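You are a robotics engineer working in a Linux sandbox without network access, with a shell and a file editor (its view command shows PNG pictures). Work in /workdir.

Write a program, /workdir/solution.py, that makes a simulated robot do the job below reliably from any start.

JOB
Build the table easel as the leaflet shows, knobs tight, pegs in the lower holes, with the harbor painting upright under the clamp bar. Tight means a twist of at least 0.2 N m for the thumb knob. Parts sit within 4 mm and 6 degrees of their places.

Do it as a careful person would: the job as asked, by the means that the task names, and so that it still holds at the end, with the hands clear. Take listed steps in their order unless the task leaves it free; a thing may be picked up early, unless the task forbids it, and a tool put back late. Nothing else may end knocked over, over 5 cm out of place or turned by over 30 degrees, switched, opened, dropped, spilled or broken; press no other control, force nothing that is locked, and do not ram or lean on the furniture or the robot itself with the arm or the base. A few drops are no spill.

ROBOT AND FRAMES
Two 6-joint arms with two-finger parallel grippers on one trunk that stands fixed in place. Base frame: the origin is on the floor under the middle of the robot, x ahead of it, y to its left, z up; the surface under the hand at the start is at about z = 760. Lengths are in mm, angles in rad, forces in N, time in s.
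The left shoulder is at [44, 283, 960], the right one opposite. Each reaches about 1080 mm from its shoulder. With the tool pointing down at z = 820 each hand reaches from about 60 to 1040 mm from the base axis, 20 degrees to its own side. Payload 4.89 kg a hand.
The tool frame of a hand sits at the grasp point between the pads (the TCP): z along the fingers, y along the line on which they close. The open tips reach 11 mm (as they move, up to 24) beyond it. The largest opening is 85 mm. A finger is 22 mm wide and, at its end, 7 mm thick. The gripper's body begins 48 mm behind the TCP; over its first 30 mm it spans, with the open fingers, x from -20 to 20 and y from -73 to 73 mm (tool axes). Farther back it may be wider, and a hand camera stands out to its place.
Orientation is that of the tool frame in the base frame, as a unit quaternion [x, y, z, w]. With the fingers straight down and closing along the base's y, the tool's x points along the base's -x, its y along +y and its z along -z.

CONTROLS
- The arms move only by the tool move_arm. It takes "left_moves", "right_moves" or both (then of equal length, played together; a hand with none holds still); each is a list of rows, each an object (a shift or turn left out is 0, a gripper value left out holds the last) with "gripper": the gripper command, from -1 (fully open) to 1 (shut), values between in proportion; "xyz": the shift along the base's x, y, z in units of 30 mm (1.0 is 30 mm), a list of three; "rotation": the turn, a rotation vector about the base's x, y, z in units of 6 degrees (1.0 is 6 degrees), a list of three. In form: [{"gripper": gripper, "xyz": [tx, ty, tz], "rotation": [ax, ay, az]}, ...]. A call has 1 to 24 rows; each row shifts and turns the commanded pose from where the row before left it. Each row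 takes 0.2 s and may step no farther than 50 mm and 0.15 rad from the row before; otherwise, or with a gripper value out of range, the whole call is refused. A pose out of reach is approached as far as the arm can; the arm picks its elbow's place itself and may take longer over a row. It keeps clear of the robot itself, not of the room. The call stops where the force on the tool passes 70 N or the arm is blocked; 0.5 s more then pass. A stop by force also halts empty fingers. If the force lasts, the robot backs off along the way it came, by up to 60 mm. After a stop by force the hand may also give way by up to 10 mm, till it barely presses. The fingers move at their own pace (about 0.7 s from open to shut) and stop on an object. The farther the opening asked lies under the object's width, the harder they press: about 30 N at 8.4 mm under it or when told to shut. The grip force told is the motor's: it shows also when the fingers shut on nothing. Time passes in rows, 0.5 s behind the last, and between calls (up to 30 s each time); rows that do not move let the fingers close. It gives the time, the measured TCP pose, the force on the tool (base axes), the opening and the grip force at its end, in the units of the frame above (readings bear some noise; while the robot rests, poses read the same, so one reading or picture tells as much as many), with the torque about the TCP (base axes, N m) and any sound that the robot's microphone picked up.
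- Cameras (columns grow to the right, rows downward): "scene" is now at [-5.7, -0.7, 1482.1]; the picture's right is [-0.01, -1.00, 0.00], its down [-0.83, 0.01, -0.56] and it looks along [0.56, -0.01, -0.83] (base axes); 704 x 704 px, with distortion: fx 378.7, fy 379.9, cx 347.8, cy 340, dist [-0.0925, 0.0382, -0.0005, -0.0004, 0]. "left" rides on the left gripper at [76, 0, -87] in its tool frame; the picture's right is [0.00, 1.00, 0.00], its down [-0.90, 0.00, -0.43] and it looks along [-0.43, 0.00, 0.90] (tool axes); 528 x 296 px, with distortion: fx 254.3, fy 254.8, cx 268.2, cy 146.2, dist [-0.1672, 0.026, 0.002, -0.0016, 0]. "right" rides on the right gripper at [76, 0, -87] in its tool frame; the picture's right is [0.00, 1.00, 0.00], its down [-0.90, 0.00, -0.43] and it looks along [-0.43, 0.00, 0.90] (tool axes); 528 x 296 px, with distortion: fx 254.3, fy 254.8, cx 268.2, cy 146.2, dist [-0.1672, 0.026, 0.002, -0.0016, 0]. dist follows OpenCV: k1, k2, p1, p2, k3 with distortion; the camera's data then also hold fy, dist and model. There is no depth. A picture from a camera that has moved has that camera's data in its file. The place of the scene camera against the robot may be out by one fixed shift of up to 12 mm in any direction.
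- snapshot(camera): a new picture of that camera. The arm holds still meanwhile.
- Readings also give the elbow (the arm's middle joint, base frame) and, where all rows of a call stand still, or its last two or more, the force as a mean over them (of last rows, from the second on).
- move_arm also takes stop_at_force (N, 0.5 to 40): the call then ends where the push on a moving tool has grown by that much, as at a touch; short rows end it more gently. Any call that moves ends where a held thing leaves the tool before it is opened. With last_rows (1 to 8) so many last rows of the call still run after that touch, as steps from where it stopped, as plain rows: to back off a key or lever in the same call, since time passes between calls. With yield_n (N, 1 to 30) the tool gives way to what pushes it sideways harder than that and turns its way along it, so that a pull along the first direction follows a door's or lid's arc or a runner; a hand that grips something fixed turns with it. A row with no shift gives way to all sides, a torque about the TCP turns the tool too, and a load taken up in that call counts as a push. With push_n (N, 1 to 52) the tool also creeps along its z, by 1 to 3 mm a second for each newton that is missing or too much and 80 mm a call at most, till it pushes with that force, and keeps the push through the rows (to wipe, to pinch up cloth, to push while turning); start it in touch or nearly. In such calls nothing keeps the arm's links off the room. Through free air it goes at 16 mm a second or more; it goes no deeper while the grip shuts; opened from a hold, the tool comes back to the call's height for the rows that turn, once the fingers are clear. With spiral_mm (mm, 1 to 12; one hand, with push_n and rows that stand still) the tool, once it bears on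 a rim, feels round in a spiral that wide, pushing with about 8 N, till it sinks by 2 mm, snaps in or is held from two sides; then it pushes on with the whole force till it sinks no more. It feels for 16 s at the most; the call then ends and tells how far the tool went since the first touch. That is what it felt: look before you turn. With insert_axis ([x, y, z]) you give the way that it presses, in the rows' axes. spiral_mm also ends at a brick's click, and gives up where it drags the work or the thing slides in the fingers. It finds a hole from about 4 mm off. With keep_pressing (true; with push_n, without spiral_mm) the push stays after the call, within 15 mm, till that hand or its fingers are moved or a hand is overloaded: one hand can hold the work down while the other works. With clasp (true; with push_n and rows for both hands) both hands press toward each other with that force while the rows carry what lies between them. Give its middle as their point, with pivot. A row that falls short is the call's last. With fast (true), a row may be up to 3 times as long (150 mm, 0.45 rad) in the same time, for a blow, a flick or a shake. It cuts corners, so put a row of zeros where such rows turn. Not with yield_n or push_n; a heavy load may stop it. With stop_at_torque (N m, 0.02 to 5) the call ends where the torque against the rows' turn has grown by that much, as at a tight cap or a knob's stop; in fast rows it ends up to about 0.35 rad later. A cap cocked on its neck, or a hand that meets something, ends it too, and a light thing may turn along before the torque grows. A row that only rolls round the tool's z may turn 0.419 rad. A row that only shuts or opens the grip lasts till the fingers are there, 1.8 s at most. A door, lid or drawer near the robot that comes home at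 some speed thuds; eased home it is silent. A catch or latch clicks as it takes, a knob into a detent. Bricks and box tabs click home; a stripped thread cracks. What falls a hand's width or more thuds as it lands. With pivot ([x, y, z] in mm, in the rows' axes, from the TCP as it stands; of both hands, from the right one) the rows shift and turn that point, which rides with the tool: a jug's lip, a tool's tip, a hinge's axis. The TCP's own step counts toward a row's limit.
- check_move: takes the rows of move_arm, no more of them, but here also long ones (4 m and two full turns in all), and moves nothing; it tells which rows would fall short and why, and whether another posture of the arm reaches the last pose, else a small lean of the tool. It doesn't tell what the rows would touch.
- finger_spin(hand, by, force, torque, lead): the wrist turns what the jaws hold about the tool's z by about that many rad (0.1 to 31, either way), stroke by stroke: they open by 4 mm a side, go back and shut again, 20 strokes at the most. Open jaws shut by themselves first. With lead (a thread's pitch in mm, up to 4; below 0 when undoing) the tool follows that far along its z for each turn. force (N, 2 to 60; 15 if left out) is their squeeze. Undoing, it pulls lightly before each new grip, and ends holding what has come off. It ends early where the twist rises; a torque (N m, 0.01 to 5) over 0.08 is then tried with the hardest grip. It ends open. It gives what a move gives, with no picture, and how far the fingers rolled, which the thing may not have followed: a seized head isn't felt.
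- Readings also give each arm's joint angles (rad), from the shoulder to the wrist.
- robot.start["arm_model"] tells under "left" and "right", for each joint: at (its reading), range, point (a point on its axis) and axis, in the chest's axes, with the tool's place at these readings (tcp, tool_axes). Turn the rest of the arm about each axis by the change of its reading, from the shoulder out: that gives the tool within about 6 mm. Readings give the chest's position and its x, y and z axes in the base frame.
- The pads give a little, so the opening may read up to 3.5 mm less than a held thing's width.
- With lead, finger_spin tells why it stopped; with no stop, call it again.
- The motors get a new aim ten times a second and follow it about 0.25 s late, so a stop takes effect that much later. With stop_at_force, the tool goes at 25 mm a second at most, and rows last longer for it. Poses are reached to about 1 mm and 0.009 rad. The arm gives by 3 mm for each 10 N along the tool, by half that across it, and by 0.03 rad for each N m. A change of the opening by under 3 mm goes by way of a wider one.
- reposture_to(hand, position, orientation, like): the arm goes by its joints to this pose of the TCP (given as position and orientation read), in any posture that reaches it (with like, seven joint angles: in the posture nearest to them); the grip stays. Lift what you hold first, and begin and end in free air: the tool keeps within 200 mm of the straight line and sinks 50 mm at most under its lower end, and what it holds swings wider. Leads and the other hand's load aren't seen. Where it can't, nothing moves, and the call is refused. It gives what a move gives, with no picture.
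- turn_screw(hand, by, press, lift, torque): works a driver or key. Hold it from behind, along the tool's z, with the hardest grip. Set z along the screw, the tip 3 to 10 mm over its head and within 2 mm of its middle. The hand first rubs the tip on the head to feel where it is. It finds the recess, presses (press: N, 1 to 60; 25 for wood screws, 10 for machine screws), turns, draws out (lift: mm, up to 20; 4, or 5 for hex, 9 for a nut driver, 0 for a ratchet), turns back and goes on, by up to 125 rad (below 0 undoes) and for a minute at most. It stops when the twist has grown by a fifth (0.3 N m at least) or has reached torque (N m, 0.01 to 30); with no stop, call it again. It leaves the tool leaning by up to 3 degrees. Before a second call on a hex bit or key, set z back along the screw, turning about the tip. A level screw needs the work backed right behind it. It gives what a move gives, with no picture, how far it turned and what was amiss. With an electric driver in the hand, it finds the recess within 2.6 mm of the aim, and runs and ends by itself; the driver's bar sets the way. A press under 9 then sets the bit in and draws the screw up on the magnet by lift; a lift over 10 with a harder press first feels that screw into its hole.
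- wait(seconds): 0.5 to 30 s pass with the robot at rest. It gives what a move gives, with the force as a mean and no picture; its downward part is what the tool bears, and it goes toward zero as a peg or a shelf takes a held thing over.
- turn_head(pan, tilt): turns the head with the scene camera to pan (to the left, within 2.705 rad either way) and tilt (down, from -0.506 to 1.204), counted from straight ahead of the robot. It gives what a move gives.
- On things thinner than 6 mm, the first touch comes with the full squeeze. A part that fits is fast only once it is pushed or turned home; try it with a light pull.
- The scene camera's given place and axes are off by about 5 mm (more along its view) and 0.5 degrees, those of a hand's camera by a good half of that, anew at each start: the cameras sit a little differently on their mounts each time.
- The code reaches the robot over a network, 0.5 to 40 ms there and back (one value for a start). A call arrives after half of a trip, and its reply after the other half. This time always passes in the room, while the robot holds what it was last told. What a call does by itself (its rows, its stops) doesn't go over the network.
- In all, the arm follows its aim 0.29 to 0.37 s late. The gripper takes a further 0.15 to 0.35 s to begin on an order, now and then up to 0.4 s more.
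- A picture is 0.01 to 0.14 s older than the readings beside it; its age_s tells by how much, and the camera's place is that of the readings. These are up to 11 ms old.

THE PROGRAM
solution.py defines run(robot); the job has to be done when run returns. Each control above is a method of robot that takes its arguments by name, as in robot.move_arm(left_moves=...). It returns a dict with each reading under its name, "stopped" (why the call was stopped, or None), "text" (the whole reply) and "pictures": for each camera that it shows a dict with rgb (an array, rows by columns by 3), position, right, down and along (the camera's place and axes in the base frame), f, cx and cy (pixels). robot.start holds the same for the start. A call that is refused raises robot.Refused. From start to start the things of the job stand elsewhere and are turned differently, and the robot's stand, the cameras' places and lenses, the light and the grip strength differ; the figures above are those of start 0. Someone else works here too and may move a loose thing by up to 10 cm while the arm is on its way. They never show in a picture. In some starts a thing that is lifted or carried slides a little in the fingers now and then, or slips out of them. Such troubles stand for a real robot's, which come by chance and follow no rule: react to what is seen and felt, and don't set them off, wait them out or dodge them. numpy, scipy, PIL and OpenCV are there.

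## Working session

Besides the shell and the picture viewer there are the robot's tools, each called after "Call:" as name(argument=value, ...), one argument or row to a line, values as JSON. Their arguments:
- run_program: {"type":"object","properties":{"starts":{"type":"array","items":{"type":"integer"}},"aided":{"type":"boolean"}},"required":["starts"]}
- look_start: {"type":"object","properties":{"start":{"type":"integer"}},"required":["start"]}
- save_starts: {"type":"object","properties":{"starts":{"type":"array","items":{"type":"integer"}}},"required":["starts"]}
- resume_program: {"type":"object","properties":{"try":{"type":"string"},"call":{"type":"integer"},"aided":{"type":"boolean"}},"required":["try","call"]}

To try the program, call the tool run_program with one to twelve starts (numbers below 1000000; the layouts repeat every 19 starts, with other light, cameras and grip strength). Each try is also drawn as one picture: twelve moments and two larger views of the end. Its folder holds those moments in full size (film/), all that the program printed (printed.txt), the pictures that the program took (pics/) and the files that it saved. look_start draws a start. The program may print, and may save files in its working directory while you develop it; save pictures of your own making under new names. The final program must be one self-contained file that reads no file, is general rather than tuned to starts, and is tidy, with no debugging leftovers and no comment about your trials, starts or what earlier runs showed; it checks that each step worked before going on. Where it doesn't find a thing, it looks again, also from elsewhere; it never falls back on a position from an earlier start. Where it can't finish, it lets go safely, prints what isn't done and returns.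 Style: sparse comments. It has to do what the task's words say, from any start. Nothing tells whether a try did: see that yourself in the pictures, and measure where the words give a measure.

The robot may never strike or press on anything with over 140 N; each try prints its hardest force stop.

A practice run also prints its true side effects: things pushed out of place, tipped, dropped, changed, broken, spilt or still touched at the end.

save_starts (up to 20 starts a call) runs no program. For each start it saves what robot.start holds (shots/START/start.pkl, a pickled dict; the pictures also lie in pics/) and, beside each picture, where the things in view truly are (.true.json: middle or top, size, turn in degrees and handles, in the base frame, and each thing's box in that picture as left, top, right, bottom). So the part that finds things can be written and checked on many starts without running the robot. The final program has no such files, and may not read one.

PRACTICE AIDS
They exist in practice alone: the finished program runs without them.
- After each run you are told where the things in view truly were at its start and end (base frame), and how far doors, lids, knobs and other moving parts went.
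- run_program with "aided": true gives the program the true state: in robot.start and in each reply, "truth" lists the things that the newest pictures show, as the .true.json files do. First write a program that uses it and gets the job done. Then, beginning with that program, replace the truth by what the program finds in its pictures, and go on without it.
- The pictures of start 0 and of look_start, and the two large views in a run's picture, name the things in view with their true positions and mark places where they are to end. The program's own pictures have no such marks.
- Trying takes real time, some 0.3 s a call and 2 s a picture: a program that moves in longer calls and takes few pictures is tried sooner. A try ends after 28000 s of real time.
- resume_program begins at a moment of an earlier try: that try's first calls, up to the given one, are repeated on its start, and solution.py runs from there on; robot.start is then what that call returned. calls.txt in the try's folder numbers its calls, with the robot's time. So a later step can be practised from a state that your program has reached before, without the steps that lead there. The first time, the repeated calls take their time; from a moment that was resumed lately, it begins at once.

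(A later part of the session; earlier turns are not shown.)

Call:
run_program(
  starts=[57,58,59,60,61,62,63,64,65,66,67,68],
)

```text
start 57: the program ran to its end; ended at 1837 s after 776 calls; force stops 0; side effects: none; picture: runs/019_start57/film.png
truly, at the start (base frame, mm): easel base middle [660.0, -2.0, 779.0], turned -81.0 degrees; socket rail middle [752.0, 318.0, 796.0], turned -92.0 degrees; easel post middle [572.0, 324.0, 783.0], turned -92.0 degrees; stop peg middle [621.0, -364.0, 775.0], turned -90.0 degrees; easel post middle [625.0, 322.0, 783.0], turned -92.0 degrees; stop peg middle [621.0, -414.0, 775.0], turned -90.0 degrees; easel ledge middle [685.0, 320.0, 787.0], turned -92.0 degrees; harbor painting middle [736.0, -250.0, 782.0], turned -90.0 degrees; clamp bar middle [642.0, -250.0, 780.0], turned -90.0 degrees; top rail middle [583.0, -250.0, 787.0], turned -90.0 degrees; thumb knob middle [724.0, -518.0, 770.0], turned 167.0 degrees; thumb knob middle [644.0, -480.0, 770.0], turned -20.0 degrees; easel knob board middle [678.0, -300.0, 770.0], turned -90.0 degrees; watercolour set lid middle [934.0, -375.0, 779.0], turned to -0.0 degrees (shut 0.0, open 184.0); pocket watercolour set middle [935.0, -375.0, 768.0], turned -86.0 degrees; empty half pan middle [895.0, -485.0, 767.0], turned -108.0 degrees
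truly, at the end (base frame, mm): easel base middle [658.0, 0.0, 779.0], turned -81.0 degrees; socket rail middle [659.0, 0.0, 808.0], turned -81.0 degrees; easel post middle [689.0, -41.0, 912.0], turned 10.0 degrees; stop peg middle [673.0, -43.0, 860.0], turned -83.0 degrees; easel post middle [675.0, 48.0, 912.0], turned 10.0 degrees; stop peg middle [659.0, 45.0, 860.0], turned -73.0 degrees; easel ledge middle [668.0, 1.0, 878.0], turned -81.0 degrees; harbor painting middle [677.0, 3.0, 933.0], turned -81.0 degrees; clamp bar middle [693.0, 6.0, 986.0], turned -81.0 degrees; top rail middle [707.0, 9.0, 1026.0], turned 100.0 degrees; thumb knob middle [641.0, 103.0, 802.0], turned -163.0 degrees; thumb knob middle [675.0, -104.0, 802.0], turned -15.0 degrees; easel post board middle [663.0, 321.0, 768.0], turned -92.0 degrees; easel knob board middle [678.0, -300.0, 770.0], turned -90.0 degrees
truly, parts that move: watercolour set lid turns from 0 (shut) to 184 (open) degrees: -0 at the start, -0 to -0 on the way, -0 at the end
The easel is built.

start 58: the program ran to its end; ended at 2791 s after 1147 calls; force stops 0; side effects: easel peg1 on the floor; picture: runs/019_start58/film.png
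truly, at the start (base frame, mm): easel base middle [714.0, 34.0, 779.0], turned 177.0 degrees; socket rail middle [815.0, 341.0, 796.0], turned -90.0 degrees; easel post middle [594.0, 268.0, 771.0], turned 93.0 degrees; stop peg middle [671.0, -314.0, 775.0], turned -90.0 degrees; easel post middle [688.0, 341.0, 783.0], turned -90.0 degrees; stop peg middle [671.0, -364.0, 775.0], turned -90.0 degrees; easel ledge middle [748.0, 341.0, 787.0], turned -90.0 degrees; harbor painting middle [786.0, -200.0, 782.0], turned -90.0 degrees; clamp bar middle [692.0, -200.0, 780.0], turned -90.0 degrees; top rail middle [633.0, -200.0, 787.0], turned -90.0 degrees; thumb knob middle [615.0, -442.0, 770.0], turned -152.0 degrees; thumb knob middle [773.0, -314.0, 778.0], turned 6.0 degrees; easel knob board middle [728.0, -250.0, 770.0], turned -90.0 degrees; easel post board middle [726.0, 341.0, 768.0], turned -90.0 degrees; empty half pan middle [945.0, -435.0, 767.0], turned -108.0 degrees; watercolour set lid middle [984.0, -325.0, 779.0], turned to -0.0 degrees (shut 0.0, open 184.0)
truly, at the end (base frame, mm): easel base middle [708.0, 47.0, 779.0], turned -90.0 degrees; socket rail middle [709.0, 47.0, 808.0], turned -90.0 degrees; easel post middle [732.0, 91.0, 912.0], turned 0.0 degrees; stop peg middle [716.0, 2.0, 860.0], turned -95.0 degrees; easel post middle [732.0, 1.0, 912.0], turned -2.0 degrees; easel ledge middle [748.0, 341.0, 787.0], turned -90.0 degrees; harbor painting middle [786.0, -200.0, 782.0], turned -90.0 degrees; clamp bar middle [692.0, -200.0, 780.0], turned -90.0 degrees; top rail middle [633.0, -200.0, 787.0], turned -90.0 degrees; thumb knob middle [709.0, 152.0, 802.0], turned -37.0 degrees; thumb knob middle [708.0, -58.0, 802.0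], turned 92.0 degrees; easel post board middle [726.0, 341.0, 768.0], turned -90.0 degrees; easel knob board middle [728.0, -250.0, 770.0], turned -90.0 degrees
truly, parts that move: watercolour set lid turns from 0 (shut) to 184 (open) degrees: -0 at the start, -0 to -0 on the way, -0 at the end
Trying again: the peg slipped out of the fingers.
Trying again: the peg is not to be found.
Trying again: the peg is not to be found.
Trying again: the peg is not to be found.
Trying again: the peg is not to be found.
Giving up: the peg is not in its place.
Not in place: ledge, top rail, clamp bar, painting, peg.

start 59: the program ran to its end; ended at 1836 s after 801 calls; force stops 0; side effects: none; picture: runs/019_start59/film.png
truly, at the start (base frame, mm): easel base middle [755.0, 50.0, 779.0], turned -90.0 degrees; socket rail middle [816.0, 350.0, 796.0], turned -90.0 degrees; easel post middle [594.0, 272.0, 767.0], turned -87.0 degrees; stop peg middle [671.0, -314.0, 775.0], turned -90.0 degrees; easel post middle [690.0, 350.0, 783.0], turned -90.0 degrees; stop peg middle [671.0, -364.0, 775.0], turned -90.0 degrees; easel ledge middle [750.0, 350.0, 787.0], turned -90.0 degrees; harbor painting middle [786.0, -200.0, 782.0], turned -90.0 degrees; clamp bar middle [692.0, -200.0, 780.0], turned -90.0 degrees; top rail middle [596.0, -289.0, 776.0], turned 97.0 degrees; thumb knob middle [838.0, -308.0, 778.0], turned 41.0 degrees; thumb knob middle [743.0, -383.0, 778.0], turned 135.0 degrees; easel knob board middle [728.0, -250.0, 770.0], turned -90.0 degrees; easel post board middle [728.0, 350.0, 768.0], turned -90.0 degrees
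truly, at the end (base frame, mm): easel base middle [752.0, 49.0, 779.0], turned -89.0 degrees; socket rail middle [752.0, 50.0, 808.0], turned -89.0 degrees; easel post middle [775.0, 95.0, 912.0], turned 1.0 degrees; stop peg middle [760.0, 5.0, 860.0], turned -91.0 degrees; easel post middle [777.0, 5.0, 912.0], turned 0.0 degrees; stop peg middle [759.0, 95.0, 860.0], turned -82.0 degrees; easel ledge middle [761.0, 50.0, 878.0], turned -89.0 degrees; harbor painting middle [771.0, 50.0, 933.0], turned -89.0 degrees; clamp bar middle [787.0, 51.0, 986.0], turned -89.0 degrees; top rail middle [801.0, 50.0, 1026.0], turned 91.0 degrees; thumb knob middle [750.0, 154.0, 802.0], turned 92.0 degrees; thumb knob middle [753.0, -56.0, 802.0], turned 135.0 degrees; easel post board middle [728.0, 350.0, 768.0], turned -90.0 degrees; easel knob board middle [728.0, -250.0, 770.0], turned -90.0 degrees
truly, parts that move: watercolour set lid turns from 0 (shut) to 184 (open) degrees: -0 at the start, -0 to -0 on the way, -0 at the end
The easel is built.

start 60: the program ran to its end; ended at 1869 s after 794 calls; force stops 0; side effects: none; picture: runs/019_start60/film.png
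truly, at the start (base frame, mm): easel base middle [667.0, 13.0, 779.0], turned -90.0 degrees; socket rail middle [746.0, 327.0, 796.0], turned -92.0 degrees; easel post middle [566.0, 332.0, 783.0], turned -92.0 degrees; stop peg middle [621.0, -364.0, 775.0], turned -90.0 degrees; easel post middle [620.0, 331.0, 783.0], turned -92.0 degrees; stop peg middle [621.0, -414.0, 775.0], turned -90.0 degrees; easel ledge middle [680.0, 329.0, 787.0], turned -92.0 degrees; harbor painting middle [736.0, -250.0, 782.0], turned -90.0 degrees; clamp bar middle [642.0, -250.0, 780.0], turned -90.0 degrees; top rail middle [583.0, -250.0, 787.0], turned -90.0 degrees; thumb knob middle [763.0, -527.0, 770.0], turned 125.0 degrees; thumb knob middle [657.0, -522.0, 770.0], turned 89.0 degrees; easel knob board middle [678.0, -300.0, 770.0], turned -90.0 degrees; easel post board middle [658.0, 330.0, 768.0], turned -92.0 degrees; empty half pan middle [895.0, -485.0, 767.0], turned -108.0 degrees; watercolour set lid middle [934.0, -375.0, 779.0], turned to -0.0 degrees (shut 0.0, open 184.0)
truly, at the end (base frame, mm): easel base middle [666.0, 11.0, 779.0], turned -90.0 degrees; socket rail middle [667.0, 11.0, 808.0], turned -90.0 degrees; easel post middle [690.0, 56.0, 912.0], turned 0.0 degrees; stop peg middle [674.0, 56.0, 860.0], turned -78.0 degrees; easel post middle [690.0, -34.0, 912.0], turned 0.0 degrees; stop peg middle [674.0, -34.0, 860.0], turned -87.0 degrees; easel ledge middle [675.0, 10.0, 879.0], turned -90.0 degrees; harbor painting middle [683.0, 10.0, 933.0], turned -89.0 degrees; clamp bar middle [701.0, 10.0, 986.0], turned -89.0 degrees; top rail middle [715.0, 10.0, 1026.0], turned -90.0 degrees; thumb knob middle [666.0, -94.0, 802.0], turned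 127.0 degrees; thumb knob middle [666.0, 116.0, 802.0], turned 135.0 degrees; easel post board middle [658.0, 330.0, 768.0], turned -92.0 degrees; easel knob board middle [678.0, -300.0, 770.0], turned -90.0 degrees
truly, parts that move: watercolour set lid turns from 0 (shut) to 184 (open) degrees: -0 at the start, -0 to -0 on the way, -0 at the end
The easel is built.

start 61: the program ran to its end; ended at 1869 s after 663 calls; force stops 0; side effects: none; picture: runs/019_start61/film.png
truly, at the start (base frame, mm): easel base middle [733.0, 52.0, 779.0], turned -92.0 degrees; socket rail middle [816.0, 350.0, 796.0], turned -90.0 degrees; easel post middle [602.0, 420.0, 773.0], turned -99.0 degrees; stop peg middle [671.0, -314.0, 775.0], turned -90.0 degrees; easel post middle [690.0, 350.0, 783.0], turned -90.0 degrees; stop peg middle [671.0, -364.0, 775.0], turned -90.0 degrees; easel ledge middle [750.0, 350.0, 787.0], turned -90.0 degrees; harbor painting middle [786.0, -200.0, 782.0], turned -90.0 degrees; clamp bar middle [692.0, -200.0, 780.0], turned -90.0 degrees; top rail middle [642.0, -178.0, 783.0], turned 85.0 degrees; thumb knob middle [593.0, -353.0, 770.0], turned 142.0 degrees; thumb knob middle [767.0, -479.0, 770.0], turned 144.0 degrees; easel post board middle [728.0, 350.0, 768.0], turned -90.0 degrees; easel knob board middle [728.0, -250.0, 770.0], turned -90.0 degrees; easel leaflet middle [972.0, 50.0, 895.0], turned -90.0 degrees
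truly, at the end (base frame, mm): easel base middle [731.0, 52.0, 779.0], turned -92.0 degrees; socket rail middle [731.0, 52.0, 808.0], turned -92.0 degrees; easel post middle [756.0, 96.0, 912.0], turned -1.0 degrees; stop peg middle [726.0, -133.0, 775.0], turned -172.0 degrees; easel post middle [754.0, 6.0, 912.0], turned -2.0 degrees; stop peg middle [671.0, -364.0, 775.0], turned -90.0 degrees; easel ledge middle [750.0, 350.0, 787.0], turned -90.0 degrees; harbor painting middle [786.0, -200.0, 782.0], turned -90.0 degrees; clamp bar middle [711.0, -436.0, 767.0], turned -1.0 degrees; top rail middle [642.0, -178.0, 783.0], turned 85.0 degrees; thumb knob middle [734.0, 157.0, 802.0], turned 163.0 degrees; thumb knob middle [727.0, -53.0, 802.0], turned 156.0 degrees; easel post board middle [728.0, 350.0, 768.0], turned -90.0 degrees; easel knob board middle [728.0, -250.0, 770.0], turned -90.0 degrees
truly, parts that move: watercolour set lid turns from 0 (shut) to 184 (open) degrees: -0 at the start, -0 to -0 on the way, -0 at the end
Trying again: the peg slipped out of the fingers.
Trying again: the peg could not be taken.
Trying again: the peg cannot be grasped where it lies.
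Trying again: the peg cannot be grasped where it lies.
Trying again: the peg cannot be grasped where it lies.
Giving up: the peg is not in its place.
Not in place: ledge, top rail, clamp bar, painting, peg, peg.

start 62: the program ran to its end; ended at 1764 s after 749 calls; force stops 0; side effects: none; picture: runs/019_start62/film.png
truly, at the start (base frame, mm): easel base middle [714.0, 42.0, 779.0], turned -91.0 degrees; socket rail middle [804.0, 339.0, 796.0], turned -94.0 degrees; easel post middle [625.0, 352.0, 783.0], turned -94.0 degrees; stop peg middle [663.0, -316.0, 775.0], turned -92.0 degrees; easel post middle [678.0, 348.0, 783.0], turned -94.0 degrees; stop peg middle [662.0, -366.0, 775.0], turned -92.0 degrees; easel ledge middle [738.0, 344.0, 787.0], turned -94.0 degrees; harbor painting middle [782.0, -205.0, 782.0], turned -92.0 degrees; clamp bar middle [688.0, -202.0, 780.0], turned -92.0 degrees; top rail middle [629.0, -200.0, 787.0], turned -92.0 degrees; thumb knob middle [667.0, -478.0, 770.0], turned 54.0 degrees; thumb knob middle [750.0, -481.0, 770.0], turned 55.0 degrees; easel knob board middle [722.0, -253.0, 770.0], turned -92.0 degrees; easel post board middle [716.0, 345.0, 768.0], turned -94.0 degrees
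truly, at the end (base frame, mm): easel base middle [713.0, 43.0, 779.0], turned -91.0 degrees; socket rail middle [714.0, 43.0, 808.0], turned -91.0 degrees; easel post middle [738.0, 87.0, 912.0], turned -1.0 degrees; stop peg middle [720.0, -3.0, 860.0], turned -93.0 degrees; easel post middle [736.0, -3.0, 912.0], turned -1.0 degrees; stop peg middle [721.0, 88.0, 860.0], turned -84.0 degrees; easel ledge middle [722.0, 43.0, 879.0], turned -91.0 degrees; harbor painting middle [730.0, 43.0, 933.0], turned -91.0 degrees; clamp bar middle [748.0, 43.0, 986.0], turned -91.0 degrees; top rail middle [762.0, 42.0, 1026.0], turned -91.0 degrees; thumb knob middle [715.0, 148.0, 802.0], turned 71.0 degrees; thumb knob middle [711.0, -62.0, 802.0], turned 51.0 degrees; easel post board middle [716.0, 345.0, 768.0], turned -94.0 degrees; easel knob board middle [722.0, -253.0, 770.0], turned -92.0 degrees
truly, parts that move: watercolour set lid turns from 0 (shut) to 184 (open) degrees: -0 at the start, -0 to -0 on the way, -0 at the end
The easel is built.

start 63: the program ran to its end; ended at 2346 s after 983 calls; force stops 0; side effects: none; picture: runs/019_start63/film.png
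truly, at the start (base frame, mm): easel base middle [705.0, 100.0, 779.0], turned -90.0 degrees; socket rail middle [758.0, 398.0, 796.0], turned -88.0 degrees; easel post middle [577.0, 391.0, 783.0], turned -88.0 degrees; stop peg middle [621.0, -264.0, 775.0], turned -90.0 degrees; easel post middle [631.0, 393.0, 783.0], turned -88.0 degrees; stop peg middle [621.0, -314.0, 775.0], turned -90.0 degrees; easel ledge middle [691.0, 396.0, 787.0], turned -88.0 degrees; harbor painting middle [736.0, -150.0, 782.0], turned -90.0 degrees; clamp bar middle [642.0, -150.0, 780.0], turned -90.0 degrees; top rail middle [632.0, -382.0, 771.0], turned -176.0 degrees; thumb knob middle [579.0, -187.0, 778.0], turned -175.0 degrees; thumb knob middle [552.0, -23.0, 770.0], turned -84.0 degrees; easel knob board middle [678.0, -200.0, 770.0], turned -90.0 degrees; easel post board middle [669.0, 395.0, 768.0], turned -88.0 degrees; empty half pan middle [895.0, -385.0, 767.0], turned -108.0 degrees; watercolour set lid middle [934.0, -275.0, 779.0], turned to -0.0 degrees (shut 0.0, open 184.0)
truly, at the end (base frame, mm): easel base middle [704.0, 102.0, 779.0], turned -90.0 degrees; socket rail middle [705.0, 102.0, 808.0], turned -90.0 degrees; easel post middle [728.0, 148.0, 912.0], turned 1.0 degrees; stop peg middle [712.0, 58.0, 860.0], turned -93.0 degrees; easel post middle [729.0, 58.0, 912.0], turned 1.0 degrees; stop peg middle [712.0, 148.0, 860.0], turned -84.0 degrees; easel ledge middle [713.0, 103.0, 879.0], turned -90.0 degrees; harbor painting middle [722.0, 103.0, 933.0], turned -90.0 degrees; clamp bar middle [739.0, 103.0, 986.0], turned -90.0 degrees; top rail middle [753.0, 103.0, 1026.0], turned -90.0 degrees; thumb knob middle [705.0, -3.0, 802.0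], turned -168.0 degrees; thumb knob middle [703.0, 207.0, 802.0], turned -115.0 degrees; easel post board middle [669.0, 395.0, 768.0], turned -88.0 degrees; easel knob board middle [678.0, -200.0, 770.0], turned -90.0 degrees
truly, parts that move: watercolour set lid turns from 0 (shut) to 184 (open) degrees: -0 at the start, -0 to -0 on the way, -0 at the end
Trying again: the ledge slipped out of the fingers.
The easel is built.

start 64: the program ran to its end; ended at 1909 s after 836 calls; force stops 0; side effects: none; picture: runs/019_start64/film.png
truly, at the start (base frame, mm): easel base middle [712.0, 66.0, 779.0], turned -176.0 degrees; socket rail middle [812.0, 347.0, 796.0], turned -95.0 degrees; easel post middle [605.0, 366.0, 776.0], turned -100.0 degrees; stop peg middle [671.0, -314.0, 775.0], turned -90.0 degrees; easel post middle [686.0, 358.0, 783.0], turned -95.0 degrees; stop peg middle [671.0, -364.0, 775.0], turned -90.0 degrees; easel ledge middle [746.0, 353.0, 787.0], turned -95.0 degrees; harbor painting middle [786.0, -200.0, 782.0], turned -90.0 degrees; clamp bar middle [692.0, -200.0, 780.0], turned -90.0 degrees; top rail middle [633.0, -200.0, 787.0], turned -90.0 degrees; thumb knob middle [705.0, -70.0, 770.0], turned -53.0 degrees; thumb knob middle [760.0, -384.0, 778.0], turned 83.0 degrees; easel knob board middle [728.0, -250.0, 770.0], turned -90.0 degrees; easel post board middle [724.0, 355.0, 768.0], turned -95.0 degrees; easel leaflet middle [972.0, 50.0, 895.0], turned -90.0 degrees; watercolour set lid middle [984.0, -325.0, 779.0], turned to -0.0 degrees (shut 0.0, open 184.0)
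truly, at the end (base frame, mm): easel base middle [709.0, 58.0, 779.0], turned -90.0 degrees; socket rail middle [709.0, 58.0, 808.0], turned -90.0 degrees; easel post middle [733.0, 103.0, 912.0], turned -1.0 degrees; stop peg middle [716.0, 13.0, 860.0], turned -98.0 degrees; easel post middle [732.0, 13.0, 912.0], turned 0.0 degrees; stop peg middle [716.0, 103.0, 860.0], turned -88.0 degrees; easel ledge middle [717.0, 58.0, 879.0], turned -90.0 degrees; harbor painting middle [726.0, 57.0, 933.0], turned -90.0 degrees; clamp bar middle [743.0, 59.0, 986.0], turned -90.0 degrees; top rail middle [757.0, 58.0, 1026.0], turned -90.0 degrees; thumb knob middle [709.0, 163.0, 802.0], turned 28.0 degrees; thumb knob middle [708.0, -47.0, 802.0], turned 170.0 degrees; easel post board middle [724.0, 355.0, 768.0], turned -95.0 degrees; easel knob board middle [728.0, -250.0, 770.0], turned -90.0 degrees
truly, parts that move: watercolour set lid turns from 0 (shut) to 184 (open) degrees: -0 at the start, -0 to -0 on the way, -0 at the end
The easel is built.

start 65: the program ran to its end; ended at 1903 s after 819 calls; force stops 0; side effects: none; picture: runs/019_start65/film.png
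truly, at the start (base frame, mm): easel base middle [739.0, 106.0, 779.0], turned -87.0 degrees; socket rail middle [811.0, 428.0, 796.0], turned -92.0 degrees; easel post middle [631.0, 433.0, 783.0], turned -92.0 degrees; stop peg middle [671.0, -264.0, 775.0], turned -90.0 degrees; easel post middle [685.0, 432.0, 783.0], turned -92.0 degrees; stop peg middle [671.0, -314.0, 775.0], turned -90.0 degrees; easel ledge middle [745.0, 430.0, 787.0], turned -92.0 degrees; harbor painting middle [786.0, -150.0, 782.0], turned -90.0 degrees; clamp bar middle [692.0, -150.0, 780.0], turned -90.0 degrees; top rail middle [607.0, 1.0, 775.0], turned 97.0 degrees; thumb knob middle [697.0, -422.0, 770.0], turned -21.0 degrees; thumb knob middle [588.0, -386.0, 770.0], turned 1.0 degrees; easel post board middle [723.0, 431.0, 768.0], turned -92.0 degrees; easel knob board middle [728.0, -200.0, 770.0], turned -90.0 degrees; easel leaflet middle [972.0, 100.0, 895.0], turned -90.0 degrees
truly, at the end (base frame, mm): easel base middle [736.0, 105.0, 779.0], turned -87.0 degrees; socket rail middle [736.0, 105.0, 808.0], turned -87.0 degrees; easel post middle [758.0, 151.0, 912.0], turned 3.0 degrees; stop peg middle [746.0, 60.0, 860.0], turned -87.0 degrees; easel post middle [762.0, 61.0, 912.0], turned 3.0 degrees; stop peg middle [741.0, 150.0, 860.0], turned -79.0 degrees; easel ledge middle [746.0, 105.0, 878.0], turned -87.0 degrees; harbor painting middle [755.0, 105.0, 933.0], turned -87.0 degrees; clamp bar middle [771.0, 107.0, 986.0], turned -87.0 degrees; top rail middle [785.0, 108.0, 1026.0], turned 93.0 degrees; thumb knob middle [741.0, 0.0, 802.0], turned -33.0 degrees; thumb knob middle [731.0, 210.0, 802.0], turned -27.0 degrees; easel post board middle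 [723.0, 431.0, 768.0], turned -92.0 degrees
truly, parts that move: watercolour set lid turns from 0 (shut) to 184 (open) degrees: -0 at the start, -0 to -0 on the way, -0 at the end
The easel is built.

start 66: the program ran to its end; ended at 1722 s after 748 calls; force stops 0; side effects: none; picture: runs/019_start66/film.png
truly, at the start (base frame, mm): easel base middle [739.0, 61.0, 779.0], turned -96.0 degrees; socket rail middle [808.0, 407.0, 796.0], turned -86.0 degrees; easel post middle [630.0, 379.0, 783.0], turned -86.0 degrees; stop peg middle [671.0, -314.0, 775.0], turned -90.0 degrees; easel post middle [684.0, 383.0, 783.0], turned -86.0 degrees; stop peg middle [671.0, -364.0, 775.0], turned -90.0 degrees; easel ledge middle [744.0, 387.0, 787.0], turned -86.0 degrees; harbor painting middle [786.0, -200.0, 782.0], turned -90.0 degrees; clamp bar middle [692.0, -200.0, 780.0], turned -90.0 degrees; top rail middle [687.0, -423.0, 771.0], turned -176.0 degrees; thumb knob middle [738.0, -371.0, 778.0], turned -153.0 degrees; thumb knob middle [586.0, -215.0, 770.0], turned -46.0 degrees; easel knob board middle [728.0, -250.0, 770.0], turned -90.0 degrees; easel post board middle [722.0, 386.0, 768.0], turned -86.0 degrees; empty half pan middle [945.0, -435.0, 767.0], turned -108.0 degrees; watercolour set lid middle [984.0, -325.0, 779.0], turned to -0.0 degrees (shut 0.0, open 184.0)
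truly, at the end (base frame, mm): easel base middle [739.0, 61.0, 779.0], turned -96.0 degrees; socket rail middle [739.0, 61.0, 808.0], turned -96.0 degrees; easel post middle [767.0, 104.0, 912.0], turned -6.0 degrees; stop peg middle [750.0, 105.0, 860.0], turned -94.0 degrees; easel post middle [758.0, 14.0, 912.0], turned -6.0 degrees; stop peg middle [742.0, 16.0, 860.0], turned -94.0 degrees; easel ledge middle [747.0, 60.0, 879.0], turned -96.0 degrees; harbor painting middle [756.0, 61.0, 933.0], turned -96.0 degrees; clamp bar middle [773.0, 58.0, 986.0], turned -96.0 degrees; top rail middle [787.0, 55.0, 1026.0], turned -96.0 degrees; thumb knob middle [728.0, -43.0, 802.0], turned 135.0 degrees; thumb knob middle [749.0, 166.0, 802.0], turned -77.0 degrees; easel post board middle [722.0, 386.0, 768.0], turned -86.0 degrees; easel knob board middle [728.0, -250.0, 770.0], turned -90.0 degrees
truly, parts that move: watercolour set lid turns from 0 (shut) to 184 (open) degrees: -0 at the start, -0 to -0 on the way, -0 at the end
The easel is built.

start 67: the program ran to its end; ended at 1837 s after 803 calls; force stops 0; side effects: none; picture: runs/019_start67/film.png
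truly, at the start (base frame, mm): easel base middle [649.0, 102.0, 779.0], turned -89.0 degrees; socket rail middle [716.0, 406.0, 796.0], turned -91.0 degrees; easel post middle [501.0, 469.0, 773.0], turned -85.0 degrees; stop peg middle [571.0, -264.0, 775.0], turned -90.0 degrees; easel post middle [590.0, 407.0, 783.0], turned -91.0 degrees; stop peg middle [571.0, -314.0, 775.0], turned -90.0 degrees; easel ledge middle [650.0, 406.0, 787.0], turned -91.0 degrees; harbor painting middle [686.0, -150.0, 782.0], turned -90.0 degrees; clamp bar middle [592.0, -150.0, 780.0], turned -90.0 degrees; top rail middle [686.0, -390.0, 776.0], turned 66.0 degrees; thumb knob middle [547.0, -395.0, 770.0], turned 126.0 degrees; thumb knob middle [512.0, -120.0, 778.0], turned 11.0 degrees; easel post board middle [628.0, 407.0, 768.0], turned -91.0 degrees; easel knob board middle [628.0, -200.0, 770.0], turned -90.0 degrees; easel leaflet middle [872.0, 100.0, 895.0], turned -90.0 degrees
truly, at the end (base frame, mm): easel base middle [648.0, 103.0, 779.0], turned -88.0 degrees; socket rail middle [649.0, 103.0, 808.0], turned -88.0 degrees; easel post middle [672.0, 148.0, 912.0], turned 1.0 degrees; stop peg middle [658.0, 58.0, 860.0], turned -91.0 degrees; easel post middle [674.0, 58.0, 912.0], turned 1.0 degrees; stop peg middle [655.0, 147.0, 860.0], turned -85.0 degrees; easel ledge middle [658.0, 103.0, 879.0], turned -88.0 degrees; harbor painting middle [666.0, 102.0, 933.0], turned -88.0 degrees; clamp bar middle [684.0, 103.0, 985.0], turned -88.0 degrees; top rail middle [698.0, 103.0, 1026.0], turned 92.0 degrees; thumb knob middle [651.0, -2.0, 802.0], turned 136.0 degrees; thumb knob middle [645.0, 208.0, 802.0], turned 39.0 degrees; easel post board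 middle [628.0, 407.0, 768.0], turned -91.0 degrees; easel knob board middle [628.0, -200.0, 770.0], turned -90.0 degrees
truly, parts that move: watercolour set lid turns from 0 (shut) to 184 (open) degrees: -0 at the start, -0 to -0 on the way, -0 at the end
The easel is built.

start 68: the program ran to its end; ended at 2068 s after 896 calls; force stops 0; side effects: none; picture: runs/019_start68/film.png
truly, at the start (base frame, mm): easel base middle [705.0, 50.0, 779.0], turned -90.0 degrees; socket rail middle [763.0, 358.0, 796.0], turned -92.0 degrees; easel post middle [583.0, 363.0, 783.0], turned -92.0 degrees; stop peg middle [621.0, -314.0, 775.0], turned -90.0 degrees; easel post middle [637.0, 362.0, 783.0], turned -92.0 degrees; stop peg middle [621.0, -364.0, 775.0], turned -90.0 degrees; easel ledge middle [697.0, 360.0, 787.0], turned -92.0 degrees; harbor painting middle [736.0, -200.0, 782.0], turned -90.0 degrees; clamp bar middle [718.0, -452.0, 767.0], turned -164.0 degrees; top rail middle [573.0, -100.0, 782.0], turned 104.0 degrees; thumb knob middle [758.0, -308.0, 778.0], turned 47.0 degrees; thumb knob middle [643.0, -184.0, 778.0], turned -81.0 degrees; easel post board middle [675.0, 360.0, 768.0], turned -92.0 degrees; easel knob board middle [678.0, -250.0, 770.0], turned -90.0 degrees; easel leaflet middle [922.0, 50.0, 895.0], turned -90.0 degrees
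truly, at the end (base frame, mm): easel base middle [705.0, 50.0, 779.0], turned -90.0 degrees; socket rail middle [705.0, 50.0, 808.0], turned -90.0 degrees; easel post middle [729.0, 95.0, 912.0], turned 0.0 degrees; stop peg middle [713.0, 5.0, 860.0], turned -96.0 degrees; easel post middle [729.0, 5.0, 912.0], turned 0.0 degrees; stop peg middle [712.0, 95.0, 860.0], turned -83.0 degrees; easel ledge middle [714.0, 51.0, 879.0], turned -90.0 degrees; harbor painting middle [722.0, 50.0, 933.0], turned -90.0 degrees; clamp bar middle [740.0, 50.0, 986.0], turned -90.0 degrees; top rail middle [754.0, 50.0, 1026.0], turned 89.0 degrees; thumb knob middle [704.0, -55.0, 802.0], turned -16.0 degrees; thumb knob middle [706.0, 155.0, 802.0], turned -72.0 degrees; easel post board middle [675.0, 361.0, 768.0], turned -92.0 degrees; easel knob board middle [678.0, -250.0, 770.0], turned -90.0 degrees
truly, parts that move: watercolour set lid turns from 0 (shut) to 184 (open) degrees: -0 at the start, -0 to -0 on the way, -0 at the end
Trying again: the post slipped out of the fingers.
Trying again: the left hand did not arrive (stopped in row 1 (left hand): the held thing left the tool; the commanded pose is now the measured one).
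The easel is built.
```

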